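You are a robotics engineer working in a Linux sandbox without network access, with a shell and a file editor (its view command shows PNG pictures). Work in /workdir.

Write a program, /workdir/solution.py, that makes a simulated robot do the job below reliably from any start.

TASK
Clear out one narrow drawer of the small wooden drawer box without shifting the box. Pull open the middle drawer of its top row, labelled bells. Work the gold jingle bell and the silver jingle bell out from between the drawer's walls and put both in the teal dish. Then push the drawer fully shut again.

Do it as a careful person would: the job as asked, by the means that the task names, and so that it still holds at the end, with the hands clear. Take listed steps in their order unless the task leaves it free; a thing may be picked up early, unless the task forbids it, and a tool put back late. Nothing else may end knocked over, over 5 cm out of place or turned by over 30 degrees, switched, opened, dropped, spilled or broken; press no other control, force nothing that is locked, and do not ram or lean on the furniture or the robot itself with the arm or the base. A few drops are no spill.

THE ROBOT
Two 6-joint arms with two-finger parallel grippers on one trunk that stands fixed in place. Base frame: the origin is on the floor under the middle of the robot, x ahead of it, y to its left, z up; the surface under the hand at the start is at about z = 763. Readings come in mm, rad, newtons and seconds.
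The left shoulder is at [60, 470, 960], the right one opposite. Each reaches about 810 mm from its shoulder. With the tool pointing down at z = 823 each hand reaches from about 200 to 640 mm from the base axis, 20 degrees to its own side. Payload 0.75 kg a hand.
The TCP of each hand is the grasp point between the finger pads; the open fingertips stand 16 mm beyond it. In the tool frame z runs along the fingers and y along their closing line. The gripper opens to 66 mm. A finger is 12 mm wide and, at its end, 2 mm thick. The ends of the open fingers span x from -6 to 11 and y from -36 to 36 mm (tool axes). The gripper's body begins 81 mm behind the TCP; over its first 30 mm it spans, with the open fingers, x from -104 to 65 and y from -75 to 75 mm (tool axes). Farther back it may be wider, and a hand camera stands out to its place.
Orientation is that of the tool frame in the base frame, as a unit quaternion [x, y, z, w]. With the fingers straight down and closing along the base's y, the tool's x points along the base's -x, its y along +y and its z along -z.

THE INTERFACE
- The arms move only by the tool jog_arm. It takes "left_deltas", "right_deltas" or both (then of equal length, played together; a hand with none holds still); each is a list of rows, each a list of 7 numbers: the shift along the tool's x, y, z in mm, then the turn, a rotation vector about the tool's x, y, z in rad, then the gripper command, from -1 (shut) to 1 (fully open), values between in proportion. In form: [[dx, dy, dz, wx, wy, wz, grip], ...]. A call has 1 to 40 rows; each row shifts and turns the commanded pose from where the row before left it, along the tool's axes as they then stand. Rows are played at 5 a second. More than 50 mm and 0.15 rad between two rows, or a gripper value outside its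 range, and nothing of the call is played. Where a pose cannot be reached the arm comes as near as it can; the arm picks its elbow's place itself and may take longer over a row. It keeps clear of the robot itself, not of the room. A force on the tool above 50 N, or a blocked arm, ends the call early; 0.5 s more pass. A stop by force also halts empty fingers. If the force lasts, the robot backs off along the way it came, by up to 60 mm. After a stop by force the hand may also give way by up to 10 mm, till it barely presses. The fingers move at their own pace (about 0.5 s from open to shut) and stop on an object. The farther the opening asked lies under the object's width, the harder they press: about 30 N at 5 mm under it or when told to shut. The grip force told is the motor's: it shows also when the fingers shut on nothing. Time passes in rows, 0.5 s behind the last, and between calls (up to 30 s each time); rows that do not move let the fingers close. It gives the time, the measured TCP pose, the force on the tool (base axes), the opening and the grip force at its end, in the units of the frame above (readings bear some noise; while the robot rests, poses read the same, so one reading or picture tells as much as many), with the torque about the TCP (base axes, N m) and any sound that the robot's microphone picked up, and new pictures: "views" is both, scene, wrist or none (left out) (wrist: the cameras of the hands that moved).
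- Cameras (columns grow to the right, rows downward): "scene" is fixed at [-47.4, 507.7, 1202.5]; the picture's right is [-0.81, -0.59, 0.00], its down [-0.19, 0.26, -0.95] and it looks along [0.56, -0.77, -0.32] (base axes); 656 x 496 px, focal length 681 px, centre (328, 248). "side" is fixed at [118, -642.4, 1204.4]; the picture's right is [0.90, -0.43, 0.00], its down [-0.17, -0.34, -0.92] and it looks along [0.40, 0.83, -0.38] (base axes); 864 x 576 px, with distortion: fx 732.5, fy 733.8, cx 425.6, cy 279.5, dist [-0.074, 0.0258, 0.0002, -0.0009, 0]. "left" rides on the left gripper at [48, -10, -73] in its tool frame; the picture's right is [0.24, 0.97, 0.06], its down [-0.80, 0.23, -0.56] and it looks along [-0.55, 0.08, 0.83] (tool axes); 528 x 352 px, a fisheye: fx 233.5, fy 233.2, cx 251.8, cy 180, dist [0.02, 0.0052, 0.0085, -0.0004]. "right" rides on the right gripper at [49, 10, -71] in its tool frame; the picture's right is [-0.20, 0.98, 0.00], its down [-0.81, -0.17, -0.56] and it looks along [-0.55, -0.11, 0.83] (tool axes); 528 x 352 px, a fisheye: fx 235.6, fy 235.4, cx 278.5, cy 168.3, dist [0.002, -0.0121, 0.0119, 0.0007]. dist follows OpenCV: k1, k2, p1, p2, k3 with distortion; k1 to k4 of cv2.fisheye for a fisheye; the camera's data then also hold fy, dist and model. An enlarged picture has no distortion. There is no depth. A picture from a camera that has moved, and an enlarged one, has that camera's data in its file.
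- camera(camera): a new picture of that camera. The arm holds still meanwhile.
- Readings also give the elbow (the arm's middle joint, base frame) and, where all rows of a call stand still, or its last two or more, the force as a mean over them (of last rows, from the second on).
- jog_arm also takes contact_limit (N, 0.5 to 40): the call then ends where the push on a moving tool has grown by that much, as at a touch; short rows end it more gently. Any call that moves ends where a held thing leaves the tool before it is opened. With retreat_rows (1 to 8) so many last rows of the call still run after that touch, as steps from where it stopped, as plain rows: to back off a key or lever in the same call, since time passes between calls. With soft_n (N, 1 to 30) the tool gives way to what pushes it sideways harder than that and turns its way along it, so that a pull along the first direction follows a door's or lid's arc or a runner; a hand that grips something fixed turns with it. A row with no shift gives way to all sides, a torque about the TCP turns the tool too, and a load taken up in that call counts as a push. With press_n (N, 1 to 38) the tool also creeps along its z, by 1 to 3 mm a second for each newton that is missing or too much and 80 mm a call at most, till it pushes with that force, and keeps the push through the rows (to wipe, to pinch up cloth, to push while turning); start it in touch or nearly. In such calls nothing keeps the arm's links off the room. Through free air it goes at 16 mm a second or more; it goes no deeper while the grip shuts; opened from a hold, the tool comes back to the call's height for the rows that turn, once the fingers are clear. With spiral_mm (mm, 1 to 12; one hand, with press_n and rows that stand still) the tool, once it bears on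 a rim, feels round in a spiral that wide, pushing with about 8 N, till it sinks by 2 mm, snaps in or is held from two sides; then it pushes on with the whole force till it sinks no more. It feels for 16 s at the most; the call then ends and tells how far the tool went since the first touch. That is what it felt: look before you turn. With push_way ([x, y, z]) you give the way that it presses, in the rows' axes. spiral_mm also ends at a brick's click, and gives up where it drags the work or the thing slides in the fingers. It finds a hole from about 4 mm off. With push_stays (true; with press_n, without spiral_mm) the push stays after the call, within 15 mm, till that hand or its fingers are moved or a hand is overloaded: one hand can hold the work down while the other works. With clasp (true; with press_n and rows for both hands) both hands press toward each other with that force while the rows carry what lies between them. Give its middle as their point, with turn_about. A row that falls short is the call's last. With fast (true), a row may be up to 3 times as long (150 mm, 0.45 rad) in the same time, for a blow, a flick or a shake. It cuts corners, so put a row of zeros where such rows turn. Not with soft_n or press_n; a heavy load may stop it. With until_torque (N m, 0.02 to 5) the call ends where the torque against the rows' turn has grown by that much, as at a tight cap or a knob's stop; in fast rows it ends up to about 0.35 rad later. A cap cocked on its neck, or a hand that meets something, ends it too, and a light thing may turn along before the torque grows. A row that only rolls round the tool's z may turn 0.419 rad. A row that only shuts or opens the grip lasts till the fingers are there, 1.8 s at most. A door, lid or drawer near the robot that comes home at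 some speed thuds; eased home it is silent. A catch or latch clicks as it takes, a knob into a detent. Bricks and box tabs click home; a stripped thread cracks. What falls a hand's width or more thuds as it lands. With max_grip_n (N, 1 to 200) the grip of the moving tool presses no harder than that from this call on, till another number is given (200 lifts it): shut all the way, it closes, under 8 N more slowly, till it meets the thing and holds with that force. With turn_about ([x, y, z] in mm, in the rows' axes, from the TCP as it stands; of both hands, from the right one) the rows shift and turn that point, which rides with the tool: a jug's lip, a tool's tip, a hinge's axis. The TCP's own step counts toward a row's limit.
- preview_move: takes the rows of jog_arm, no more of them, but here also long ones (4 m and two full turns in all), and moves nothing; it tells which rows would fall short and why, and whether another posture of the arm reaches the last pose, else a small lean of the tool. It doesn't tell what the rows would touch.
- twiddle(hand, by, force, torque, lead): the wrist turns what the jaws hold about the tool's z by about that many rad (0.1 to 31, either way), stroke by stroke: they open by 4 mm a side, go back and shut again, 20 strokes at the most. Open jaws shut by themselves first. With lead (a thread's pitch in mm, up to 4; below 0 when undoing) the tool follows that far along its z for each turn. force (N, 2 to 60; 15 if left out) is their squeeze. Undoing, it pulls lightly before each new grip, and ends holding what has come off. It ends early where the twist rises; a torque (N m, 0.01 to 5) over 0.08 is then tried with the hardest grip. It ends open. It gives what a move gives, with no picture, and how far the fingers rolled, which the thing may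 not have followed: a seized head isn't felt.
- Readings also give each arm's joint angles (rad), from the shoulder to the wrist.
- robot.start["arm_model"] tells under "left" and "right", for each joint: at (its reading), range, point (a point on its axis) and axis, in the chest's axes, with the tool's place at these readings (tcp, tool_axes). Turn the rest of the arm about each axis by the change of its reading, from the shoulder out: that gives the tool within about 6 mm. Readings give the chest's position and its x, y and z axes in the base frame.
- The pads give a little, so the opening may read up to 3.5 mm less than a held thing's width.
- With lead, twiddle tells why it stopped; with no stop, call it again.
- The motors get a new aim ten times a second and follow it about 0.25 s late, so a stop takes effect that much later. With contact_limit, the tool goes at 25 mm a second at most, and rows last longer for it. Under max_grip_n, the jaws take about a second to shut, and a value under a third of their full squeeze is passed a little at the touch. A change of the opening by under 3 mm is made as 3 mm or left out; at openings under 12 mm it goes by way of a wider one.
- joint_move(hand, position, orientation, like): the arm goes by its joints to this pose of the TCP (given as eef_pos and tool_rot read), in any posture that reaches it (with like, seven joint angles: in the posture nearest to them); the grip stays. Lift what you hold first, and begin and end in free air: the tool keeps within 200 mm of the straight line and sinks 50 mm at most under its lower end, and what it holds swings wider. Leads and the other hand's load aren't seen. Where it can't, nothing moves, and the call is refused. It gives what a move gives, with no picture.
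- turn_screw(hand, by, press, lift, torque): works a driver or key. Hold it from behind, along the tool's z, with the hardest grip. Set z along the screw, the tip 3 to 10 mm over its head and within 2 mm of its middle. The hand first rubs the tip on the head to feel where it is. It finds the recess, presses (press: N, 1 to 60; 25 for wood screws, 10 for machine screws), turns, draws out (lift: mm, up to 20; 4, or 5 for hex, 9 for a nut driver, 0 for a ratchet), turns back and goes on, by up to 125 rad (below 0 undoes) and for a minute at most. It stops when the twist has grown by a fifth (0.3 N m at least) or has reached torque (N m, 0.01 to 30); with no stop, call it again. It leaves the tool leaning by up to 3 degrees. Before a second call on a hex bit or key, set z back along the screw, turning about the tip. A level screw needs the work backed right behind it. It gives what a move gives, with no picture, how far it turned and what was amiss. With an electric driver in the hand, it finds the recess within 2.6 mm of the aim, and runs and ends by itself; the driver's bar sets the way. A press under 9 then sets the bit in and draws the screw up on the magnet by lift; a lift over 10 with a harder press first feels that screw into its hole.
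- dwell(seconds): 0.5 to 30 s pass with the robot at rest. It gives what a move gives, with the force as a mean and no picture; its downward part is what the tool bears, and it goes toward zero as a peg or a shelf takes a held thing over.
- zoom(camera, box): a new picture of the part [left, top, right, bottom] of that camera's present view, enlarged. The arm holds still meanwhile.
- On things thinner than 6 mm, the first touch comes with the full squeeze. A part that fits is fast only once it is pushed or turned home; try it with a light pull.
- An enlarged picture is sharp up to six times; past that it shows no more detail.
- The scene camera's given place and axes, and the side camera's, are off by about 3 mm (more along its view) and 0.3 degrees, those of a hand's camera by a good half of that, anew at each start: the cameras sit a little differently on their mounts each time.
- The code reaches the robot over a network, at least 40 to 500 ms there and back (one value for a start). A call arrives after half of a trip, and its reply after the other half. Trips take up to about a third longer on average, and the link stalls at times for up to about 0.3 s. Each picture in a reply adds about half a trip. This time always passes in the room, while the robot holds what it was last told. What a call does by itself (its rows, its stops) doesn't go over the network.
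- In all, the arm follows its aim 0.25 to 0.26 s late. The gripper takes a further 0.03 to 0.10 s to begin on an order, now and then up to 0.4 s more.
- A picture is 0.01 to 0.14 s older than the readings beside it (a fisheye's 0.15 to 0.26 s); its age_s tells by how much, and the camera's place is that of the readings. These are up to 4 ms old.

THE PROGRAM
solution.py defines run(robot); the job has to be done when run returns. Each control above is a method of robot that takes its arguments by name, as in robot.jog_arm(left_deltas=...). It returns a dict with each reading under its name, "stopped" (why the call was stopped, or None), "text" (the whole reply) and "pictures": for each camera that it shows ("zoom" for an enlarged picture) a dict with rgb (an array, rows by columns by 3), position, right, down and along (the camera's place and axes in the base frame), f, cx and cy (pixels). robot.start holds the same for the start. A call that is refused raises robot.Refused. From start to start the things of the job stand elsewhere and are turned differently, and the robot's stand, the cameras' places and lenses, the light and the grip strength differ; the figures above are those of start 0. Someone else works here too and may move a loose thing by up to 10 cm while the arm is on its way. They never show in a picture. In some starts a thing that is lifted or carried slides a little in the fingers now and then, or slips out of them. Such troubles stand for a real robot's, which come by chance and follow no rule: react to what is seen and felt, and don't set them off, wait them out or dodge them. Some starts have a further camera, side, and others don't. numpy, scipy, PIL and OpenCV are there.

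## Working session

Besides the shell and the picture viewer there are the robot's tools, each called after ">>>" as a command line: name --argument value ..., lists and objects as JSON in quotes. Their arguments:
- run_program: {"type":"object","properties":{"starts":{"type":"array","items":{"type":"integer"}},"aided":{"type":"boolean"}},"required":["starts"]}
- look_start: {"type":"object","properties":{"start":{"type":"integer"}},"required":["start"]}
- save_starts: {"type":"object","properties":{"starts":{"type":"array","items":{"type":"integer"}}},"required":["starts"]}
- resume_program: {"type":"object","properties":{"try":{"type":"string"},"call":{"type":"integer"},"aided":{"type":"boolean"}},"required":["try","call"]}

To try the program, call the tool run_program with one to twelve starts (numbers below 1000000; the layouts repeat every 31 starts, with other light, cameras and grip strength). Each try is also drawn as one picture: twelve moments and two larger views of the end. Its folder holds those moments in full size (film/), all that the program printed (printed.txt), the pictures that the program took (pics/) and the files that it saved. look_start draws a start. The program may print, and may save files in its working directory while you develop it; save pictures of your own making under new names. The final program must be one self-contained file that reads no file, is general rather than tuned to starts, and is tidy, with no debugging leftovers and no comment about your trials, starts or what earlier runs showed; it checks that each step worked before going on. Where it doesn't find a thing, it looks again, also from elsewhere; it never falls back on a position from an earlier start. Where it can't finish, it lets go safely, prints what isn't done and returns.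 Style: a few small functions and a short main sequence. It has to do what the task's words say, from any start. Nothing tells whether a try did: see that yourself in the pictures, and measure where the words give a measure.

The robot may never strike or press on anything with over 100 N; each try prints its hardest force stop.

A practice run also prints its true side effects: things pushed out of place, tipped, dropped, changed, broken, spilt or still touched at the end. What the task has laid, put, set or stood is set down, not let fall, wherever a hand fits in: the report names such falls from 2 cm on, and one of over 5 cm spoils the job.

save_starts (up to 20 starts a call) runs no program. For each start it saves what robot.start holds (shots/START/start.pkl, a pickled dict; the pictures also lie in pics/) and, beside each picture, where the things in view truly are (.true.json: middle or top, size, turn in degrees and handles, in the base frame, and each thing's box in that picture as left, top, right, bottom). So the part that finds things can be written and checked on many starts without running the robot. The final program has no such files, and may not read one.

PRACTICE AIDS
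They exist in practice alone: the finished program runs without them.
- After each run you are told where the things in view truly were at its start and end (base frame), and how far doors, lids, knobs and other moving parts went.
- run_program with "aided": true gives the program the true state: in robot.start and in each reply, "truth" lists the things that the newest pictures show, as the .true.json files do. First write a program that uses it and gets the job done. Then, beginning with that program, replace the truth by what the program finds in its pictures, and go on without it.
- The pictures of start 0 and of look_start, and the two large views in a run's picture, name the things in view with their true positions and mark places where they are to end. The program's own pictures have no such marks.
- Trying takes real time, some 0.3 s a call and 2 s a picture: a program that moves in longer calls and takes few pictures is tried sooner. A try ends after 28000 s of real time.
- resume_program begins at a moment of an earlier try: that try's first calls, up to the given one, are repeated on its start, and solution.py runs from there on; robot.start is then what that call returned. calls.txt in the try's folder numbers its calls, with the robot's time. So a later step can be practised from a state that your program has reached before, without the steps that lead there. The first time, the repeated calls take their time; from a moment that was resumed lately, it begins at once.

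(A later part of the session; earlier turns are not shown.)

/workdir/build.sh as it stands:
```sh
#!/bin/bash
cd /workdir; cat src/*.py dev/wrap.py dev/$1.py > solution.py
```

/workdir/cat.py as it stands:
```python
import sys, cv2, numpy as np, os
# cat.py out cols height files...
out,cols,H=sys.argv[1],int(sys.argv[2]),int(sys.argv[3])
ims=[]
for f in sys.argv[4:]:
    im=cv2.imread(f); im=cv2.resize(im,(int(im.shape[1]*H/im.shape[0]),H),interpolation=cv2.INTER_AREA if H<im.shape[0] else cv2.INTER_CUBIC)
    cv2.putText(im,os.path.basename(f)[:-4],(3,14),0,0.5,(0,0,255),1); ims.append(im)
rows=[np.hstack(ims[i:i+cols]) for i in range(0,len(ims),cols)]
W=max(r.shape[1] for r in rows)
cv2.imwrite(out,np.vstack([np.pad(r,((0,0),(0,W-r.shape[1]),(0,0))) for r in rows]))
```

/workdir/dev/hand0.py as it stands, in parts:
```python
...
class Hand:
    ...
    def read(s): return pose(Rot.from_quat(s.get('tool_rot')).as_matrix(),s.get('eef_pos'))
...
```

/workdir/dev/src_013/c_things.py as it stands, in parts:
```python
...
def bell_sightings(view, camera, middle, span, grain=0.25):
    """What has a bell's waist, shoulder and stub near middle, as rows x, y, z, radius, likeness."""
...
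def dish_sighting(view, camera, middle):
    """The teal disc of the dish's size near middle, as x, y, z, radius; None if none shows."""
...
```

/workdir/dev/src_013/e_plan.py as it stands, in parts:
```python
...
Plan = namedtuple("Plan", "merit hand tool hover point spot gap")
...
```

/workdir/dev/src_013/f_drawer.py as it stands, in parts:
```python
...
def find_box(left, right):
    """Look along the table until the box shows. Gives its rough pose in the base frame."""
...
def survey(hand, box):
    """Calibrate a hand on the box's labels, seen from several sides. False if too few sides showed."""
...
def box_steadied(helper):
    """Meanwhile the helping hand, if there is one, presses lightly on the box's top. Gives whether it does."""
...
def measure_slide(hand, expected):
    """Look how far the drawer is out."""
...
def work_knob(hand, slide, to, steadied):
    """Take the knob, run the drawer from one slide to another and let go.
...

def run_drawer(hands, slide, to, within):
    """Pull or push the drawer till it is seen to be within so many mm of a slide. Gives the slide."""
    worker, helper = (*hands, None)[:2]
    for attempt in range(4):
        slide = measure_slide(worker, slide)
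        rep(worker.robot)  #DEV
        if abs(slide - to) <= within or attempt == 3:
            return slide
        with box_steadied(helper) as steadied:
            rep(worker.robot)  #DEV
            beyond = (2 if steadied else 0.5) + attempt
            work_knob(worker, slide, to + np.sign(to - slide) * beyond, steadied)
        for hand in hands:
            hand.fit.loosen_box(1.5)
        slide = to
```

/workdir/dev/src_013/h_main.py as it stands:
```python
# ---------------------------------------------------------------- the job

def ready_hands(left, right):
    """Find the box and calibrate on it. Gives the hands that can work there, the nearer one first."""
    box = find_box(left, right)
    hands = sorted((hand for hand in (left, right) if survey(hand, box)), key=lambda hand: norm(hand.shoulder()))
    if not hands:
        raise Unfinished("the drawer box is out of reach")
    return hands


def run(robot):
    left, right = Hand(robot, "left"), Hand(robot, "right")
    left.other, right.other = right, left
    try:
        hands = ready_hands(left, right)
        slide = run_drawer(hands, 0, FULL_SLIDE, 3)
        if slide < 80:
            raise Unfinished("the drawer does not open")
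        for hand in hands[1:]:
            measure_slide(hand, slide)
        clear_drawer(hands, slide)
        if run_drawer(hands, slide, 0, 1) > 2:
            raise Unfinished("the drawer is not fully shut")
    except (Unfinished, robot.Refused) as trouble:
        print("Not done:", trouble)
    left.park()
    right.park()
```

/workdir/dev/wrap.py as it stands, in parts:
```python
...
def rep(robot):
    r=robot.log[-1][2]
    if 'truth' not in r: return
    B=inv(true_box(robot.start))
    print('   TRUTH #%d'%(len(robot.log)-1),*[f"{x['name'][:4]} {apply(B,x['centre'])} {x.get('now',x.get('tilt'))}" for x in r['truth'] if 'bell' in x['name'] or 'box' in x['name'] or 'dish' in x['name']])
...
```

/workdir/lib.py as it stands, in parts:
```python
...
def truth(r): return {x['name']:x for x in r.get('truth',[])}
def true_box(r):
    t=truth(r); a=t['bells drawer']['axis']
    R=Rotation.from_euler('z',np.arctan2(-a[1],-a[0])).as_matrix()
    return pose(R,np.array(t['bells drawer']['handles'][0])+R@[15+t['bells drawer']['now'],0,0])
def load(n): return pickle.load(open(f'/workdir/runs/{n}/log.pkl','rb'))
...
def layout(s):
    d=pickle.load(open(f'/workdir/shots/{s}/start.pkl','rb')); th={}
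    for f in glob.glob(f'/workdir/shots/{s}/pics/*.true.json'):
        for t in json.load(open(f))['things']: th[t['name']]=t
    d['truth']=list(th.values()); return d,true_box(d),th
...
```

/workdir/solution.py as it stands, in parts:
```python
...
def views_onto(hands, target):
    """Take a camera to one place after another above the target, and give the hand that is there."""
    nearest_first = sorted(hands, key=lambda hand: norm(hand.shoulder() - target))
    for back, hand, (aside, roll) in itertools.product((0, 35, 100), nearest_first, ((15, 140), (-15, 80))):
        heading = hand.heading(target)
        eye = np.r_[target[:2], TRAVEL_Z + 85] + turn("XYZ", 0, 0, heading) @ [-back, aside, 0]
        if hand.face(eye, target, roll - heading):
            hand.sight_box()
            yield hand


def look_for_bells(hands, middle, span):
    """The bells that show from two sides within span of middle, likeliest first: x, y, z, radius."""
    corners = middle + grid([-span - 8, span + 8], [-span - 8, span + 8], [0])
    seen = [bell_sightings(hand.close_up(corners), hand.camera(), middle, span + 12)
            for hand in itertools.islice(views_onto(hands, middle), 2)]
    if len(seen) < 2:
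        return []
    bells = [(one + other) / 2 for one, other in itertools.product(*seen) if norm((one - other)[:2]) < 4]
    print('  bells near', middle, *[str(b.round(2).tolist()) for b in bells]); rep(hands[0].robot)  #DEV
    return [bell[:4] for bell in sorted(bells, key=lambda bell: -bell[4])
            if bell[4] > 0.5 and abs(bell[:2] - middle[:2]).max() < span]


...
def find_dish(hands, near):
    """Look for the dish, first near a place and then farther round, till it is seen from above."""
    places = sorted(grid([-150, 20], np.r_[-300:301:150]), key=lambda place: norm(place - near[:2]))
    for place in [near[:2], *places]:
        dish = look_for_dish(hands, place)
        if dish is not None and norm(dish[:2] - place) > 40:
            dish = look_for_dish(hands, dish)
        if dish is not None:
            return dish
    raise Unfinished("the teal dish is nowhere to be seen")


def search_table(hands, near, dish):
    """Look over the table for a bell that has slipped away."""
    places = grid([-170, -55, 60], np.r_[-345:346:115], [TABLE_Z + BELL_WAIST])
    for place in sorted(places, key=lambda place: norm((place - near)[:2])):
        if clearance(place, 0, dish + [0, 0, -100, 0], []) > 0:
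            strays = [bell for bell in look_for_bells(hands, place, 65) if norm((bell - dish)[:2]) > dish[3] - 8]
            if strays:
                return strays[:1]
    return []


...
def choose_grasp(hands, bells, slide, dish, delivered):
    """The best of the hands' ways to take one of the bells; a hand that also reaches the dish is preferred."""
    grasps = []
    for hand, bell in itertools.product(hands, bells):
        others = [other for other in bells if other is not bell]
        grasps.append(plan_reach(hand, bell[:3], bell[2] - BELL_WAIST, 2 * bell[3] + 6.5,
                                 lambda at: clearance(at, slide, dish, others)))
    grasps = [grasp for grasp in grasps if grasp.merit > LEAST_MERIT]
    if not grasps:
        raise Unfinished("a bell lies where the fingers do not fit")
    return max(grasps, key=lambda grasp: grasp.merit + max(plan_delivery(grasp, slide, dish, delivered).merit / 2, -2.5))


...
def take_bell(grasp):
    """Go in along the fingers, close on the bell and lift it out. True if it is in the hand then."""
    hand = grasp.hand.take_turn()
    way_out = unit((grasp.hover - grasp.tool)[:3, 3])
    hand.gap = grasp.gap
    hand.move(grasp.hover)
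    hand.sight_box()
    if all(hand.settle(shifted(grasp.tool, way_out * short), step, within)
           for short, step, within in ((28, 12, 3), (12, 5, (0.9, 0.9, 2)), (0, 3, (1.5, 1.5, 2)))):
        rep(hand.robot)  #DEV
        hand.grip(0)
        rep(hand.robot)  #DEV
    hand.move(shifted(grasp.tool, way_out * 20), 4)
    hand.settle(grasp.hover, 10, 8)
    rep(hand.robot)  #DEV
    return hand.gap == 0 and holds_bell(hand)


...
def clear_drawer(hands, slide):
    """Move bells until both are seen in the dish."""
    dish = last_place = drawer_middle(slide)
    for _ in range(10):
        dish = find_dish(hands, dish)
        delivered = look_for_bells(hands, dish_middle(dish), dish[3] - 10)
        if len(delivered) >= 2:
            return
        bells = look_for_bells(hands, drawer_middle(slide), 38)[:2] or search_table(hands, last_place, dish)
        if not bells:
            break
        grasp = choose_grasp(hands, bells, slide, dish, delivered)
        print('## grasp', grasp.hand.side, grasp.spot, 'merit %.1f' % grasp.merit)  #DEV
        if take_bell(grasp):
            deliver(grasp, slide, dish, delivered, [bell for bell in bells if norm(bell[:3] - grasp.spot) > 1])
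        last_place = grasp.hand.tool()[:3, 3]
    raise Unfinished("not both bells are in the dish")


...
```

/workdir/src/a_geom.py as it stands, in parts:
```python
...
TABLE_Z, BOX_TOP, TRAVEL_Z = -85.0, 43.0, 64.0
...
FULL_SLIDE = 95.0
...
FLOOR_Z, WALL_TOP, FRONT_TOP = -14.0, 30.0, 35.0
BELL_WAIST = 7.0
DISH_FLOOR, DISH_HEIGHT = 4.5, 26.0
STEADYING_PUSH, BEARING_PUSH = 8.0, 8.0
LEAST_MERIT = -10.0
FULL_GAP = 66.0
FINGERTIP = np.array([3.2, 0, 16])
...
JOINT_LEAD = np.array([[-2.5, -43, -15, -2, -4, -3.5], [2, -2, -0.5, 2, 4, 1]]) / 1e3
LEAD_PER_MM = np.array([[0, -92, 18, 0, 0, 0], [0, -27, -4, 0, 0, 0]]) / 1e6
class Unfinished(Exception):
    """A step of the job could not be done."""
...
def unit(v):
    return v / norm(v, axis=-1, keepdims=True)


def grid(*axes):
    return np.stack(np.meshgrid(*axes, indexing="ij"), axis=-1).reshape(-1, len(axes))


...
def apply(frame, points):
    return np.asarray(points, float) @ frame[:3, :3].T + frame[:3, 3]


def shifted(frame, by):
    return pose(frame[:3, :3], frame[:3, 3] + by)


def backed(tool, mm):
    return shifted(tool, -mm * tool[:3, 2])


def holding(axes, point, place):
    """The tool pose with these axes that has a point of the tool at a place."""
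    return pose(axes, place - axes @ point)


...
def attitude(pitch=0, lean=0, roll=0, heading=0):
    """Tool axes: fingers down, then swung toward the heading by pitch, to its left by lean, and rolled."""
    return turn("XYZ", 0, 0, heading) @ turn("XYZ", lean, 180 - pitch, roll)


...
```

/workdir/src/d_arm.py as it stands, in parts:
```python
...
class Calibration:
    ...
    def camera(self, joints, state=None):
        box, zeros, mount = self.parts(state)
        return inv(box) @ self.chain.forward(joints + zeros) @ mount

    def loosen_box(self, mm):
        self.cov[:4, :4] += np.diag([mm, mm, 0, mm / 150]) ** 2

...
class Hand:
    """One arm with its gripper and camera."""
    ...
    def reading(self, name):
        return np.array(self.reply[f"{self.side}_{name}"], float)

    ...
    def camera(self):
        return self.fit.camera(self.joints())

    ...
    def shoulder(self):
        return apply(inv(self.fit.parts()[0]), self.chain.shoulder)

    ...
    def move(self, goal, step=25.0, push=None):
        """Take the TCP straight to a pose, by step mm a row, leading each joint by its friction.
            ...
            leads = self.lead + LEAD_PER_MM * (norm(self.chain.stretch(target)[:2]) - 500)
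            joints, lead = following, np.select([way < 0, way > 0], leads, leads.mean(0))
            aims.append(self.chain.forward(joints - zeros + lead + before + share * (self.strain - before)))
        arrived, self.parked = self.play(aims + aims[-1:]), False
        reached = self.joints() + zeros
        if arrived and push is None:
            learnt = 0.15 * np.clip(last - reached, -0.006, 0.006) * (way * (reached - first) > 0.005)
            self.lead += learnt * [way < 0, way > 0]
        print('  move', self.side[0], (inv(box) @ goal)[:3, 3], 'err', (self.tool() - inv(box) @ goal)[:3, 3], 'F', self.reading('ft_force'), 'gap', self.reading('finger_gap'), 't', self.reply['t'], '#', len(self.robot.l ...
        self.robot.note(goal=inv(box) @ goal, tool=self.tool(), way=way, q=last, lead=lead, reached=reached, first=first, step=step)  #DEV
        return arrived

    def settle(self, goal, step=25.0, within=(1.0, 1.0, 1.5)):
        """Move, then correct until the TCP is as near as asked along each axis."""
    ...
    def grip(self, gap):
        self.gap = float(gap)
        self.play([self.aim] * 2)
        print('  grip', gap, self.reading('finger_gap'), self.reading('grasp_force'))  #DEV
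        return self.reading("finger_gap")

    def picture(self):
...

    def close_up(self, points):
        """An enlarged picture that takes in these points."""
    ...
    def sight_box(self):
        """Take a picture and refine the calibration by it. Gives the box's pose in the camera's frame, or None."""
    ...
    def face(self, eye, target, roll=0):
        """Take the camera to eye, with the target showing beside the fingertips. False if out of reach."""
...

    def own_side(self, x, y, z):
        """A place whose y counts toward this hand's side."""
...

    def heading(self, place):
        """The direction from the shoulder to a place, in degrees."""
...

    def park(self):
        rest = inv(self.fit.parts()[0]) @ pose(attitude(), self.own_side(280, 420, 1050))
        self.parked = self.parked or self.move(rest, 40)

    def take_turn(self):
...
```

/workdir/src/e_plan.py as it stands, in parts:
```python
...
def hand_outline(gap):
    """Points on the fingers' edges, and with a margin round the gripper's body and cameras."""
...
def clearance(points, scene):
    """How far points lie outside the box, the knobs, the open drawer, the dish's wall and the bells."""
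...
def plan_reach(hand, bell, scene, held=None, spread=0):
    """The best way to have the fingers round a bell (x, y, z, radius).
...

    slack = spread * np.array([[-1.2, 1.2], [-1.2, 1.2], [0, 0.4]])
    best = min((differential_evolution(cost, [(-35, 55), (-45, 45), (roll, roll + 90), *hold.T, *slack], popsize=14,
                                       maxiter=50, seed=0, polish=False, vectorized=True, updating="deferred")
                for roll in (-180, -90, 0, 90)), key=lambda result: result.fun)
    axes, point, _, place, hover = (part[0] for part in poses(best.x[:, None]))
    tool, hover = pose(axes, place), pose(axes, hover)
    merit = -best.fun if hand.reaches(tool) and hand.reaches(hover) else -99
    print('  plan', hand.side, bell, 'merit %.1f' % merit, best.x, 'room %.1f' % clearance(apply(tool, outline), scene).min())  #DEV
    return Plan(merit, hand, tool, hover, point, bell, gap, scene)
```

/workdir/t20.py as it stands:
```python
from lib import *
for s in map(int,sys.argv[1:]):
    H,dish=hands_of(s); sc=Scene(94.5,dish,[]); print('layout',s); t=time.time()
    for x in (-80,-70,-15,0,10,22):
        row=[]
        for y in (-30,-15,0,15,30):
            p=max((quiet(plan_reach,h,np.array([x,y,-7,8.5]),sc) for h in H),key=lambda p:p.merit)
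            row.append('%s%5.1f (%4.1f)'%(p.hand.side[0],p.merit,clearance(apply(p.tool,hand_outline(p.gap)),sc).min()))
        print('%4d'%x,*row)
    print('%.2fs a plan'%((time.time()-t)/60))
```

```bash
cd /workdir
cat > src/g_bells.py <<'E'
# ---------------------------------------------------------------- the bells

def views_onto(hands, target):
    """Take a camera to one place after another above the target, and give the hand that is there."""
    nearest_first = sorted(hands, key=lambda hand: norm(hand.shoulder() - target))
    for back, hand, (aside, roll) in itertools.product((45, 110), nearest_first, ((20, 140), (-20, 80))):
        eye = np.r_[target[:2] + [-back, aside], TRAVEL_Z + 85]
        if hand.face(eye, target, roll - hand.heading(target)):
            hand.sight_box()
            yield hand


def look_for_bells(hands, middle, span):
    """The bells that show from two sides within span (along x and y) of middle, likeliest first."""
    corners = middle + grid([-1, 1], [-1, 1], [0]) * np.r_[np.add(span, 10), 0]
    seen = [bell_sightings(hand.close_up(corners), hand.camera(), middle, max(span) + 12)
            for hand in itertools.islice(views_onto(hands, middle), 2)]
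    if len(seen) < 2:
        return []
    bells = [(one + other) / 2 for one, other in itertools.product(*seen) if norm((one - other)[:2]) < 4]
    print('  bells near', middle, *[str(b.round(2).tolist()) for b in bells]); rep(hands[0].robot)  #DEV
    return [bell[:4] for bell in sorted(bells, key=lambda bell: -bell[4])
            if bell[4] > 0.55 and np.all(abs(bell[:2] - middle[:2]) < span)]


def look_for_dish(hands, place):
    views = itertools.islice(views_onto(hands, np.r_[place[:2], TABLE_Z]), 2)
    sightings = (dish_sighting(hand.view, hand.camera(), place) for hand in views)
    return next((dish for dish in sightings if dish is not None), None)


def find_dish(hands, near):
    """Look for the dish, first near a place and then farther round, till it is seen from above."""
    places = sorted(grid([-150, 20], np.r_[-300:301:150]), key=lambda place: norm(place - near[:2]))
    for place in [near[:2], *places]:
        dish = look_for_dish(hands, place)
        if dish is not None and norm(dish[:2] - place) > 40:
            dish = look_for_dish(hands, dish)
        if dish is not None:
            return dish
    raise Unfinished("the teal dish is nowhere to be seen")


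def search_table(hands, near, dish):
    """Look over the table for a bell that has slipped away."""
    places = grid([-170, -55, 60], np.r_[-345:346:115], [TABLE_Z + BELL_WAIST])
    for place in sorted(places, key=lambda place: norm((place - near)[:2])):
        if place[0] < 0 or abs(place[1]) > 150:
            for bell in look_for_bells(hands, place, (65, 65)):
                if norm((bell - dish)[:2]) > dish[3] - 8 and (bell[0] < 0 or abs(bell[1]) > 145):
                    return [bell]
    raise Unfinished("a bell is nowhere to be seen")


def in_drawer(slide, depth):
    """Where a bell's waist is that stands so far behind the drawer's front."""
    return np.array([depth - slide, 0, FLOOR_Z + BELL_WAIST])


def in_dish(dish):
    return np.r_[dish[:2], TABLE_Z + DISH_FLOOR + BELL_WAIST]


def plan_delivery(grasp, scene):
    return plan_reach(grasp.hand, np.r_[in_dish(scene.dish), grasp.bell[3]], scene, grasp, spread=14)


def choose_grasp(hands, bells, scene):
    """The best of the hands' ways to take one of the bells; a hand that also reaches the dish is preferred."""
    def worth(grasp):
        passing_on = PASSING_MERIT if norm(grasp.bell[:3] - in_drawer(scene.slide, PASSING_DEPTH)) > 12 else -99
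        return grasp.merit + max(plan_delivery(grasp, grasp.scene).merit, passing_on) / 2

    grasps = [plan_reach(hand, bell, scene._replace(bells=[other for other in scene.bells if other is not bell]))
              for hand, bell in itertools.product(hands, bells)]
    grasps = [grasp for grasp in grasps if grasp.merit > LEAST_MERIT]
    if not grasps:
        raise Unfinished("a bell lies where the fingers do not fit")
    return max(grasps, key=worth)


def holds_bell(hand):
    return hand.gap == 0 and hand.reading("finger_gap") > 1.5


def short_of(plan, mm):
    return shifted(plan.tool, mm * unit((plan.hover - plan.tool)[:3, 3]))


def take_bell(grasp):
    """Go in along the fingers, close on the bell and lift it out. True if it is in the hand then."""
    hand = grasp.hand.take_turn()
    hand.gap = grasp.gap
    hand.move(grasp.hover)
    hand.sight_box()
    if (hand.settle(short_of(grasp, 28), 12, 3) and hand.settle(short_of(grasp, 12), 5, (1.5, 1.5, 3))
            and hand.settle(grasp.tool, 3, 1.5)):
        rep(hand.robot)  #DEV
        hand.grip(0)
        rep(hand.robot)  #DEV
    hand.move(short_of(grasp, 20), 4)
    hand.settle(grasp.hover, 10, 8)
    rep(hand.robot)  #DEV
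    return holds_bell(hand)


def set_down(plan):
    hand = plan.hand
    if hand.move(short_of(plan, 14), 12):
        hand.move(plan.tool, 4)
    rep(hand.robot)  #DEV
    hand.grip(plan.gap)
    hand.move(short_of(plan, 20), 5)
    hand.move(plan.hover)
    rep(hand.robot)  #DEV


def carry_bell(grasp):
    """Carry the bell over the dish, looking on the way whether that still stands there. Gives how to set it down.

    If this hand does not reach the dish, the bell goes to the middle of the drawer, to be taken anew.
    """
    hand, scene = grasp.hand, grasp.scene
    for _ in range(4):
        plan = plan_delivery(grasp, scene)
        if plan.merit < PASSING_MERIT:
            break
        for stop in (plan.hover, short_of(plan, 45)):
            hand.move(stop, 18)
            seen = dish_sighting(hand.picture(), hand.camera(), scene.dish)
            if seen is None or norm((seen - scene.dish)[:2]) > 7:
                hand.move(plan.hover, 18)
                break
        if seen is None:
            seen = find_dish([hand], scene.dish)
            hand.move(plan.hover, 18)
        shift = (seen - scene.dish) * [1, 1, 0, 0]
        if norm(shift) <= 7:
            return plan
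        scene = Scene(scene.slide, seen, [bell + shift * (bell[2] < FLOOR_Z) for bell in scene.bells])
    plan = plan_reach(hand, np.r_[in_drawer(scene.slide, PASSING_DEPTH), grasp.bell[3]], scene, grasp)
    hand.move(plan.hover, 18)
    return plan


def move_bell(grasp):
    """Take a bell to the dish; if that fails on the way, put it back."""
    if take_bell(grasp):
        try:
            set_down(carry_bell(grasp))
        finally:
            if holds_bell(grasp.hand):
                grasp.hand.rise()
                grasp.hand.move(grasp.hover, 18)
                set_down(grasp)


def clear_drawer(hands):
    """Open the drawer and move bells until both are seen in the dish."""
    slide = open_drawer(hands)
    dish = last_place = in_drawer(slide, 0)
    for _ in range(10):
        dish = find_dish(hands, dish)
        delivered = look_for_bells(hands, in_dish(dish), [dish[3] - 10] * 2)
        if len(delivered) >= 2:
            return
        slide = open_drawer(hands)
        bells = look_for_bells(hands, in_drawer(slide, 66), (58, 36))[:2] or search_table(hands, last_place, dish)
        grasp = choose_grasp(hands, bells, Scene(slide, dish, bells + delivered))
        print('## grasp', grasp.hand.side, grasp.bell, 'merit %.1f' % grasp.merit)  #DEV
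        move_bell(grasp)
        last_place = (grasp.bell + dish)[:3] / 2
    raise Unfinished("not both bells are in the dish")


E
python3 - <<'E'
def sub(f,a,b):
    s=open(f).read(); assert s.count(a)>=1,(f,a); open(f,'w').write(s.replace(a,b))
f='/workdir/src/f_drawer.py'
s=open(f).read(); s=s[:s.index('def run_drawer')]+'''def run_drawer(hands, to, within):
    """Pull or push the drawer till it is seen to be within so many mm of a slide. Gives the slide."""
    worker, helper = (*hands, None)[:2]
    slide = measure_slide(worker, FULL_SLIDE)
    for beyond in (1, 2, 3.5):
        if abs(slide - to) > within:
            with box_steadied(helper) as steadied:
                rep(worker.robot)  #DEV
                work_knob(worker, slide, to + np.sign(to - slide) * beyond, steadied)
            for hand in reversed(hands):
                hand.fit.loosen_box(1.5)
                slide = measure_slide(hand, to)
    return slide


def open_drawer(hands):
    slide = run_drawer(hands, FULL_SLIDE - (0 if hands[1:] else 3), 6)
    if slide < 80:
        raise Unfinished("the drawer does not open")
    return slide


def shut_drawer(hands):
    if run_drawer(hands, 0, 1) > 2:
        raise Unfinished("the drawer is not fully shut")


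'''
open(f,'w').write(s)
sub('/workdir/src/a_geom.py','LEAST_MERIT = -10.0','LEAST_MERIT, PASSING_MERIT, PASSING_DEPTH = -12.0, -5.0, 50.0')
sub('/workdir/src/d_arm.py','''    def park(self):
        rest =''','''    def rise(self):
        """Back out along the fingers to the height at which the hand travels."""
        tool = self.tool()
        if tool[2, 3] < BOX_TOP:
            self.move(backed(tool, 25), 8)
            self.move(shifted(backed(tool, 25), [0, 0, TRAVEL_Z - tool[2, 3]]), 12)

    def park(self):
        rest =''')
open('/workdir/src/h_main.py','w').write('''# ---------------------------------------------------------------- the job

def ready_hands(left, right):
    """Find the box and calibrate on it. Gives the hands that can work there, the nearer one first."""
    box = find_box(left, right)
    hands = sorted((hand for hand in (left, right) if survey(hand, box)), key=lambda hand: norm(hand.shoulder()))
    if not hands:
        raise Unfinished("the drawer box is out of reach")
    return hands


def withdraw(hand):
    """Let go of what the fingers may still hold and take the hand out of the way."""
    if not hand.parked:
        hand.grip(max(hand.gap, 26))
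        hand.rise()
        hand.park()


@contextmanager
def reported(robot):
    try:
        yield
    except (Unfinished, robot.Refused) as trouble:
        print("Not done:", trouble)


def run(robot):
    left, right = Hand(robot, "left"), Hand(robot, "right")
    left.other, right.other = right, left
    with reported(robot):
        hands = ready_hands(left, right)
        for step in (clear_drawer, shut_drawer):
            with reported(robot):
                step(hands)
            for hand in hands:
                withdraw(hand)
''')
E
cat > dev/grips.py <<'E'
def main(robot):
    left, right = Hand(robot, "left"), Hand(robot, "right")
    left.other, right.other = right, left
    hands = ready_hands(left, right); slide=open_drawer(hands); dish=find_dish(hands,np.array([-100,-150,0.]))
    def look(): return look_for_bells(hands, in_drawer(slide, 66), (58, 36))
    bells=look(); g=choose_grasp(hands,bells,Scene(slide,dish,bells)); move_bell(g)
    hand=hands[0]
    for depth,lean,across,gap in ((4,0,0,25),(1,0,0,24),(-1.5,0,0,22),(-3.5,0,0,20),(-8,0,0,11),(-7,0,0,11),(1,25,0,23),(-1,20,0,22),(0,32,0,22),(-8,25,0,11),(3,0,4.5,24),(3,0,6.5,24)):
        bells=look()
        if not bells: break
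        b=bells[0]; sc=Scene(slide,dish,[])
        if depth==4 or norm(b[:3]-in_drawer(slide,50))>9:
            g=plan_reach(hand,b,sc)
        else:
            axes=attitude(0,lean*-hand.outward,0,0); point=FINGERTIP+[across,0,-depth]; tool=holding(axes,point,b[:3])
            g=Plan(0,hand,tool,backed(tool,80),point,b,gap,sc)
        print('## TEST',depth,lean,across,gap,g.merit)
        ok=take_bell(g); print('## held',ok,hand.reading('finger_gap'))
        if ok:
            d=in_drawer(slide,50)-b[:3]
            p=g._replace(tool=shifted(g.tool,d),hover=shifted(g.hover,d)); hand.move(p.hover); print('## still',hand.reading('finger_gap')); set_down(p)
E
./build.sh grips; python3 -c "import solution"; python3 - <<'E'
import sys; sys.path.insert(0,'/workdir')
from lib import *
print([(s,layout(s)[1][:2,3].round().tolist()) for s in range(31)])
E
```

```text
[(0, [533.0, 25.0]), (1, [545.0, 140.0]), (2, [485.0, 44.0]), (3, [513.0, -9.0]), (4, [540.0, -28.0]), (5, [481.0, -80.0]), (6, [467.0, -64.0]), (7, [530.0, 27.0]), (8, [456.0, -51.0]), (9, [453.0, 34.0]), (10, [454.0, -58.0]), (11, [570.0, -61.0]), (12, [542.0, 9.0]), (13, [492.0, 26.0]), (14, [474.0, 25.0]), (15, [499.0, 21.0]), (16, [492.0, 1.0]), (17, [492.0, 787.0]), (18, [524.0, 62.0]), (19, [506.0, 69.0]), (20, [429.0, 72.0]), (21, [564.0, 45.0]), (22, [486.0, 26.0]), (23, [538.0, 72.0]), (24, [485.0, -40.0]), (25, [545.0, -8.0]), (26, [575.0, -15.0]), (27, [466.0, 42.0]), (28, [441.0, 48.0]), (29, [580.0, 80.0]), (30, [533.0, -1.0])]
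```

>>> run_program --starts '[9]' --aided true

```text
start 9: the program ran to its end; ended at 110 s after 48 calls; force stops 0; side effects: none; picture: runs/014_start9/film.png
truly, at the start (base frame, mm): bells drawer middle [511.0, 38.0, 835.0], slid to 0.0 (shut 0.0, open 95.0); sorting dish middle [364.0, -84.0, 764.0], turned -78.0 degrees; small drawer box middle [521.0, 38.0, 814.0], turned -87.0 degrees; buttons drawer middle [506.0, 131.0, 835.0], slid to 0.0 (shut 0.0, open 95.0); twine drawer middle [517.0, -56.0, 835.0], slid to 0.0 (shut 0.0, open 95.0); foam drawer middle [506.0, 131.0, 774.0], slid to 0.0 (shut 0.0, open 95.0); enamel dot backing film middle [454.0, 250.0, 751.0], turned -78.0 degrees; blue pulpboard tag middle [405.0, 330.0, 751.0], turned -56.0 degrees; gems drawer middle [511.0, 38.0, 774.0], slid to 0.0 (shut 0.0, open 95.0); spare drawer middle [517.0, -56.0, 774.0], slid to 0.0 (shut 0.0, open 95.0); press crank middle [684.0, 257.0, 883.0], turned to 0.0 degrees (shut 0.0, open 1080.0); cream pulpboard tag middle [499.0, 394.0, 751.0], turned -136.0 degrees
truly, at the end (base frame, mm): bells drawer middle [511.0, 38.0, 835.0], slid to 0.0 (shut 0.0, open 95.0); sorting dish middle [364.0, -84.0, 764.0], turned -78.0 degrees; small drawer box middle [521.0, 38.0, 814.0], turned -87.0 degrees; blank pulpboard tag middle [518.0, -789.0, 751.0], turned -83.0 degrees; kraft pulpboard tag middle [552.0, -857.0, 751.0], turned -101.0 degrees; tag with a heart outline middle [526.0, -928.0, 751.0], turned -85.0 degrees; blue pulpboard tag middle [405.0, 330.0, 751.0], turned -56.0 degrees; ink blending tool middle [712.0, -777.0, 791.0], turned -87.0 degrees; tag with embossing powder middle [541.0, -1006.0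, 751.0], turned -98.0 degrees; clear stamp block middle [575.0, -559.0, 764.0], turned -86.0 degrees; blending foam middle [712.0, -777.0, 755.0], slid to -0.0 (shut 0.0, open 5.0); cream pulpboard tag middle [499.0, 394.0, 751.0], turned -136.0 degrees; sponge middle [738.0, -876.0, 767.0]; enamel dot backing film middle [454.0, 250.0, 751.0], turned -78.0 degrees; pull tab middle [585.0, -488.0, 758.0], slid to 0.0 (shut 0.0, open 12.0); yellow tape runner middle [746.0, -636.0, 764.0], turned -87.0 degrees
truly, parts that move: bells drawer slides from 0 (shut) to 95 (open) mm: 0 at the start, 0 to 0 on the way, 0 at the end; buttons drawer slides from 0 (shut) to 95 (open) mm: 0 at the start, 0 to 0 on the way, 0 at the end; twine drawer slides from 0 (shut) to 95 (open) mm: 0 at the start, 0 to 0 on the way, 0 at the end; foam drawer slides from 0 (shut) to 95 (open) mm: 0 at the start, 0 to 0 on the way, 0 at the end; gems drawer slides from 0 (shut) to 95 (open) mm: 0 at the start, 0 to 0 on the way, 0 at the end; spare drawer slides from 0 (shut) to 95 (open) mm: 0 at the start, 0 to 0 on the way, 0 at the end; press crank turns from 0 (shut) to 1080 (open) degrees: 0 at the start, 0 to 0 on the way, 0 at the end; pull tab slides from 0 (shut) to 12 (open) mm: 0 at the start, 0 to 0 on the way, 0 at the end
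```

```bash
cd /workdir && cut -c1-150 runs/014_start9/out.txt | head -14; tail -3 runs/014_start9/out.txt; P=runs/014_start9/pics; python3 cat.py v/a.png 3 340 $(ls $P/*.png | grep -v 000_ | head -6)
```

```text
  move r [ 280. -420. 1050.] err [-1.7 -0.8  0.6] F [11.2  4.   4.7] gap 66.1 t 2.5 # 1
  move l [ 328.4   77.7 1001.2] err [ 0.3 -0.9 -2.2] F [ 1.5 -4.4  7.2] gap 66.1 t 5.0 # 2
  move l [ 280.  420. 1050.] err [-0.5 -1.9  1.1] F [10.7 -4.3  5.5] gap 66.1 t 8.6 # 4
  move r [ 328.4  -70.1 1002.8] err [1.6 0.9 0.2] F [ -4.2 -14.5  -0.7] gap 66.1 t 12.1 # 5
  move r [ 280. -420. 1050.] err [-0.1  1.1 -0.8] F [11.5  4.   4.1] gap 66.1 t 15.7 # 7
  move l [ 328.4  317.7 1001.2] err [-0.5  0.2 -0.7] F [ 6.5 -9.6  3.8] gap 66.1 t 18.4 # 8
  move l [ 280.  420. 1050.] err [1.  0.2 1.4] F [-8.3  1.4 -9.5] gap 66.1 t 21.4 # 10
  move r [ 328.4 -310.1 1002.8] err [-0.1  1.3  0.1] F [ 7.  10.6  2.5] gap 66.1 t 24.4 # 11
  move r [ 280. -420. 1050.] err [-0.2  1.   2. ] F [-9.8  0.2 -8.8] gap 66.1 t 27.6 # 13
  move l [ 328.4  557.7 1001.2] err [-1.1  0.3 -2.1] F [8.5 7.  4.4] gap 66.1 t 31.1 # 14
  move l [ 280.  420. 1050.] err [ 1.4 -0.5  1.6] F [-8.3  3.5 -9.7] gap 66.1 t 35.0 # 16
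  move r [ 328.4 -550.1 1002.8] err [-1.8  0.4 -1.7] F [ 9.5 -6.2  4.1] gap 66.1 t 38.3 # 17
  move r [ 280. -420. 1050.] err [1.2 0.7 0.6] F [-8.2 -4.  -8.4] gap 66.1 t 41.9 # 19
  move l [ 328.4  797.7 1001.2] err [-1.9 -1.2 -2. ] F [ -3.7 -10.1   0.2] gap 66.1 t 46.0 # 20
  File "solution.py", line 687, in find_box
    raise Unfinished("the drawer box is nowhere to be seen")
<run_path>.Unfinished: the drawer box is nowhere to be seen
```

View /workdir/v/a.png

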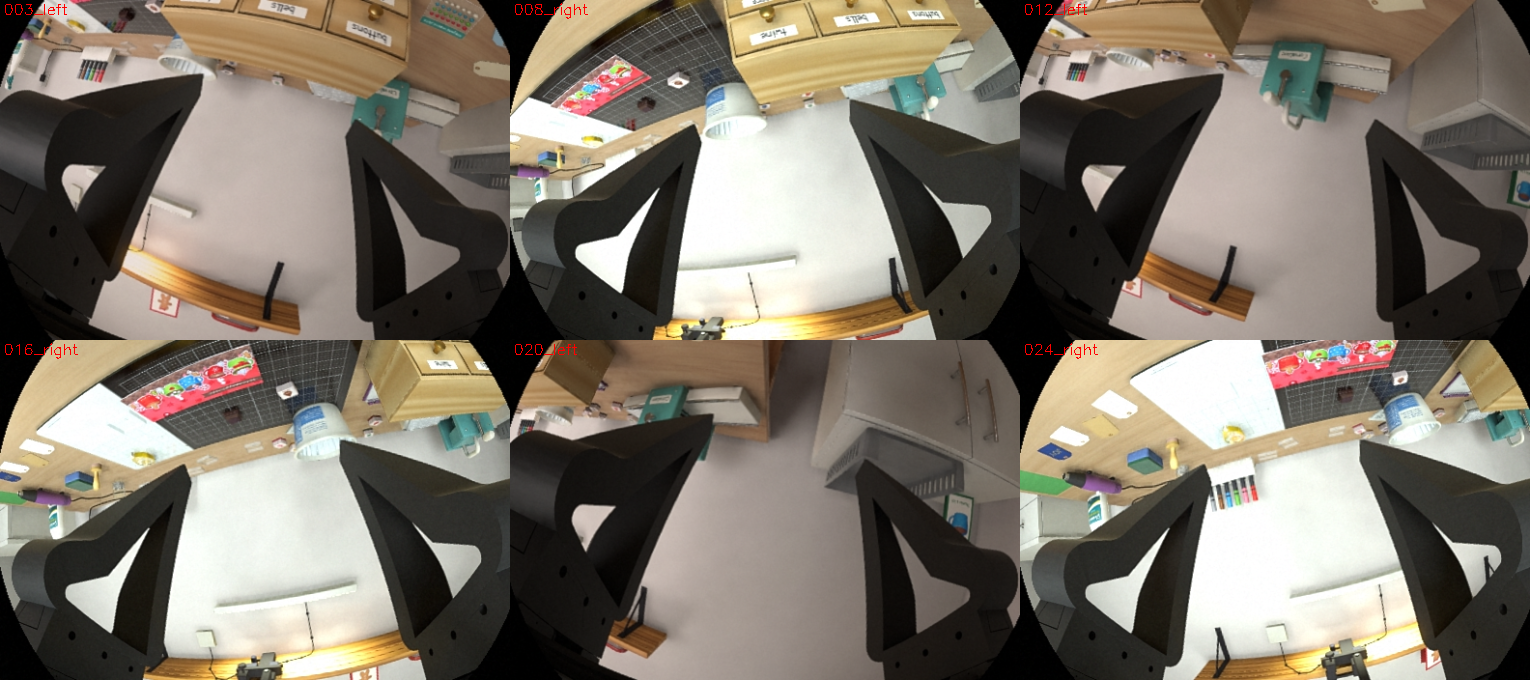

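```bash
cd /workdir && cat >> lib.py <<'E'
def sub(f,a,b):
    f=glob.glob('/workdir/src/%s*'%f)[0]; s=open(f).read(); assert s.count(a)>=1,(f,a); open(f,'w').write(s.replace(a,b))
E
cat > ed.py <<'E'
import glob
def sub(f,a,b):
    f=glob.glob('/workdir/src/%s*'%f)[0]; s=open(f).read(); assert s.count(a)>=1,(f,a); open(f,'w').write(s.replace(a,b))
E
python3 - <<'E'
from ed import sub
sub('f','itertools.product((500, 620), (40,','itertools.product((450, 560, 360), (40,')
sub('f','hand.own_side(x - 260, y + 30,','hand.own_side(220, y + 30,')
E
./build.sh grips
```

```text
(no output)
```

>>> run_program --starts '[9]' --aided true

```text
start 9: the program ran to its end; ended at 268 s after 113 calls; force stops 0; side effects: bells is still touched; picture: runs/015_start9/film.png
truly, at the start (base frame, mm): bells drawer middle [511.0, 38.0, 835.0], slid to 0.0 (shut 0.0, open 95.0); sorting dish middle [364.0, -84.0, 764.0], turned -78.0 degrees; small drawer box middle [521.0, 38.0, 814.0], turned -87.0 degrees; buttons drawer middle [506.0, 131.0, 835.0], slid to 0.0 (shut 0.0, open 95.0); twine drawer middle [517.0, -56.0, 835.0], slid to 0.0 (shut 0.0, open 95.0); foam drawer middle [506.0, 131.0, 774.0], slid to 0.0 (shut 0.0, open 95.0); enamel dot backing film middle [454.0, 250.0, 751.0], turned -78.0 degrees; blue pulpboard tag middle [405.0, 330.0, 751.0], turned -56.0 degrees; gems drawer middle [511.0, 38.0, 774.0], slid to 0.0 (shut 0.0, open 95.0); spare drawer middle [517.0, -56.0, 774.0], slid to 0.0 (shut 0.0, open 95.0); press crank middle [684.0, 257.0, 883.0], turned to 0.0 degrees (shut 0.0, open 1080.0); cream pulpboard tag middle [499.0, 394.0, 751.0], turned -136.0 degrees
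truly, at the end (base frame, mm): bells drawer middle [416.0, 32.0, 835.0], slid to 94.8 (shut 0.0, open 95.0); jingle bell middle [399.0, 57.0, 901.0], turned -76.0 degrees; sorting dish middle [363.0, -85.0, 764.0], turned -78.0 degrees; jingle bell middle [364.0, -71.0, 764.0], turned -158.0 degrees; small drawer box middle [521.0, 38.0, 814.0], turned -87.0 degrees; buttons drawer middle [506.0, 130.0, 835.0], slid to 0.0 (shut 0.0, open 95.0); twine drawer middle [517.0, -56.0, 835.0], slid to 0.0 (shut 0.0, open 95.0); gems drawer middle [511.0, 37.0, 774.0], slid to 0.0 (shut 0.0, open 95.0); foam drawer middle [506.0, 130.0, 774.0], slid to 0.0 (shut 0.0, open 95.0); spare drawer middle [517.0, -56.0, 774.0], slid to 0.0 (shut 0.0, open 95.0); small enamel dot middle [437.0, 218.0, 753.0], turned -78.0 degrees; small enamel dot middle [449.0, 220.0, 753.0], turned -78.0 degrees; small enamel dot middle [460.0, 223.0, 753.0], turned -78.0 degrees; small enamel dot middle [471.0, 225.0, 753.0], turned -78.0 degrees; enamel dot backing film middle [454.0, 250.0, 751.0], turned -78.0 degrees; stamp press lid middle [675.0, -2.0, 762.0], turned to -1.2 degrees (shut 0.0, open 186.0)
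truly, parts that move: bells drawer slides from 0 (shut) to 95 (open) mm: 0 at the start, 0 to 95 on the way, 94.8 at the end; buttons drawer slides from 0 (shut) to 95 (open) mm: 0 at the start, 0 to 0 on the way, 0 at the end; twine drawer slides from 0 (shut) to 95 (open) mm: 0 at the start, 0 to 0 on the way, 0 at the end; foam drawer slides from 0 (shut) to 95 (open) mm: 0 at the start, 0 to 0 on the way, 0 at the end; gems drawer slides from 0 (shut) to 95 (open) mm: 0 at the start, 0 to 0 on the way, 0 at the end; spare drawer slides from 0 (shut) to 95 (open) mm: 0 at the start, 0 to 0 on the way, 0 at the end; press crank turns from 0 (shut) to 1080 (open) degrees: 0 at the start, 0 to 0 on the way, 0 at the end; pull tab slides from 0 (shut) to 12 (open) mm: 0 at the start, 0 to 0 on the way, 0 at the end
```

```bash
cd /workdir && grep -E '^  (plan|bells|grip|dish)|##|rror|Unf|line' runs/015_start9/out.txt | cut -c1-190 | tail -24; grep -E '^  move' runs/015_start9/out.txt | sed -n '48,72p' | sed -E 's/ F .* #/ #/' | paste - - ; python3 - <<'E'
from lib import *
log=load('015_start9'); p=None
for i,(n,k,r) in enumerate(log):
    d=truth(r).get('sorting dish')
    if d and d['centre']!=p: p=d['centre']; print(i,d)
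E
```

```text
  plan left [-35.5 -10.4  -7.    9.2] merit -1.6 [   4.9    6.9 -144.9    3.2    0.    11.4    0.     0.     0. ] room 5.8
  plan left [-71.5  23.   -7.    9.5] merit -8.0 [ -8.4 -13.3  32.    3.2   0.   13.    0.    0.    0. ] room -0.1
  plan right [-35.5 -10.4  -7.    9.2] merit -2.0 [  8.9  -3.3 -36.1   3.5   0.   11.7   0.    0.    0. ] room 5.4
  plan right [-71.5  23.   -7.    9.5] merit -8.3 [16.8 12.1 53.6  3.8  0.  13.   0.   0.   0. ] room 1.8
  plan left [ -95.  -113.   -73.5    9.2] merit -2.4 [ 17.9   5.2 -89.2   3.2   0.   11.4 -11.3 -10.3   2.6] room 4.9
  plan left [ -95.  -113.   -73.5    9.5] merit -1.6 [ 19.5   8.6 -89.8   3.2   0.   13.   -6.3 -12.6   2.3] room 6.4
  plan right [ -95.  -113.   -73.5    9.2] merit -1.2 [  9.4  -1.5 -45.9   3.5   0.   11.7   2.5 -13.8   2.6] room 7.9
  plan right [ -95.  -113.   -73.5    9.5] merit -1.2 [ 18.7  -8.6 115.5   3.8   0.   13.   13.   -5.    2.4] room 7.2
  grip 0 16.2 33.3
  plan right [ -95.  -113.   -73.5    9.2] merit -1.2 [ 10.5  -3.  -45.4   3.5   0.   11.7   1.1  13.9   2.6] room 7.8
  dish 0.62 [ -95. -113.  -59.] 46.0 colour 0.57 0.57
  dish 0.48 [ -94. -112.  -59.] 46.0 colour 0.61 0.62
  grip 25.0 24.9 0.2
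  bells near [-28.9   0.   -7. ] [-70.88, 22.75, -7.0, 9.38, 0.91]
  plan left [-70.9  22.8  -7.    9.4] merit -7.4 [ -7.2 -13.5  34.7   3.3   0.   13.    0.    0.    0. ] room 0.3
## TEST 4 0 0 25 -7.43912117189009
  grip 0 16.0 32.6
## held True 16.0
  File "solution.py", line 1034, in run
  File "solution.py", line 1057, in main
    p=g._replace(tool=shifted(g.tool,d),hover=shifted(g.hover,d)); hand.move(p.hover); print('## still',hand.reading('finger_gap')); set_down(p)
  File "solution.py", line 479, in move
    raise Unfinished(f"the {self.side} hand does not reach far enough")
<run_path>.Unfinished: the left hand does not reach far enough
  move l [-86.9   4.   62.6] err [ 1.  -0.1  0.3] # 70	  move l [-151.9  387.8  215.5] err [ 1.8 -0.6  0.2] # 73
  move r [-60.4 -23.4  77.5] err [-0.  -1.3  1.9] # 74	  move r [-47.2 -13.9  75.8] err [-2.  -0.1 -0.2] # 77
  move r [-41.  -10.2  32.5] err [-0.1 -0.9 -1.6] # 79	  move r [-38.7  -8.9  16.7] err [ 0.5 -0.3  1.4] # 80
  move r [-37.   -7.9   4.8] err [0.4 0.8 2.5] # 81	  move r [-37.   -7.9   4.8] err [-0.4  0.2  0.9] # 82
  move r [-39.8  -9.6  24.6] err [0.8 0.3 0.2] # 84	  move r [-47.2 -13.9  75.8] err [-0.6 -0.2  2.5] # 85
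  move r [-96.1 -96.8  78.4] err [-0.8  0.3 -0. ] # 86	  move r [-96.1 -96.8 -14.1] err [-0.2 -0.4 -0.5] # 88
  move r [-96.1 -96.8 -45.1] err [ 0.2  0.  -1.1] # 90	  move r [-96.1 -96.8 -59.1] err [ 0.2  0.8 -0.7] # 91
  move r [-96.1 -96.8 -39.1] err [ 0.2  1.3 -0.8] # 93	  move r [-96.1 -96.8  78.4] err [-1.1 -0.5 -1.1] # 94
  move r [-195.4 -443.6  211.2] err [0.5 0.4 0.1] # 95	  move l [-86.8   3.8  62. ] err [ 1.3 -0.1  0.3] # 96
  move l [-151.9  387.8  215.5] err [-0.3  0.5 -0.4] # 99	  move r [-60.2 -23.7  76.9] err [-1.6 -0.7  0.2] # 100
  move r [-195.4 -443.6  211.2] err [-1.9  0.3  1. ] # 103	  move l [-48.2  21.9  76.6] err [0.1 0.  0.6] # 104
  move l [-60.2  20.6  32.6] err [ 0.6 -2.1  1.8] # 106	  move l [-64.4  20.1  17.2] err [ 0.9 -2.   1.5] # 107
  move l [-64.4  20.1  17.2] err [-0.4 -0.5 -0.6] # 108	
0 {'name': 'sorting dish', 'centre': [364.0, -84.0, 764.0], 'size': [91.0, 88.0, 28.0], 'yaw': -78.0, 'tilt': 0, 'foot_top_z': [750.0, 778.0]}
92 {'name': 'sorting dish', 'centre': [363.0, -85.0, 764.0], 'size': [91.0, 88.0, 28.0], 'yaw': -78.0, 'tilt': 0, 'foot_top_z': [750.0, 778.0]}
```

```bash
cd /workdir && cat > dev/grips.py <<'E'
def main(robot):
    left, right = Hand(robot, "left"), Hand(robot, "right")
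    left.other, right.other = right, left
    hands = ready_hands(left, right); slide=open_drawer(hands); dish=find_dish(hands,np.array([-100,-150,0.]))
    def look(): return look_for_bells(hands[:1], in_drawer(slide, 66), (58, 36))
    bells=look(); g=choose_grasp(hands,bells,Scene(slide,dish,bells)); move_bell(g)
    hand=hands[0]; mid=in_drawer(slide,48); sc=Scene(slide,dish,[])
    for depth,lean,across,gap in ((1,0,0,24),(-1.5,0,0,22),(-3.5,0,0,20),(-8.5,0,0,11),(-7,0,0,13),(1,25,0,23),(-1,20,0,22),(0,32,0,22),(-8.5,25,0,11),(3,0,4.5,24),(3,0,6.5,24)):
      try:
        bells=look()
        if not bells: break
        b=bells[0]
        if norm(b[:3]-mid)>6:
            g=plan_reach(hand,b,sc)
            if take_bell(g):
                p=plan_reach(hand,np.r_[mid,b[3]],sc,g); hand.move(p.hover); set_down(p)
            b=look()[0]
        axes=attitude(0,lean*-hand.outward,0,0); point=FINGERTIP+[across,0,-depth]
        if lean: axes=attitude(lean,0,90,0)
        tool=holding(axes,point,b[:3])
        g=Plan(0,hand,tool,backed(tool,80),point,b,gap,sc)
        print('## TEST',depth,lean,across,gap,'room',clearance(apply(tool,hand_outline(gap)),sc).min())
        if clearance(apply(tool,hand_outline(gap)),sc).min()<-1:
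            g0=plan_reach(hand,b,sc)
            if take_bell(g0):
                p=plan_reach(hand,np.r_[in_drawer(slide,75),b[3]],sc,g0); hand.move(p.hover); set_down(p)
            b=look()[0]; tool=holding(axes,point,b[:3]); g=Plan(0,hand,tool,backed(tool,80),point,b,gap,sc); mid=in_drawer(slide,75)
            print('## room',clearance(apply(tool,hand_outline(gap)),sc).min())
        ok=take_bell(g)
        t=[x for x in robot.log[-1][2]['truth'] if x['name']=='jingle bell']; B=inv(true_box(robot.start))
        print('## held',ok,hand.reading('finger_gap'),[(apply(inv(hand.tool())@B,x['centre'])-FINGERTIP,x['tilt']) for x in t if apply(B,x['centre'])[2]>-20])
        if ok: robot.dwell(seconds=5); set_down(g)
      except (Unfinished,IndexError) as e: print('## skip',e)
E
./build.sh grips
```

```text
(no output)
```

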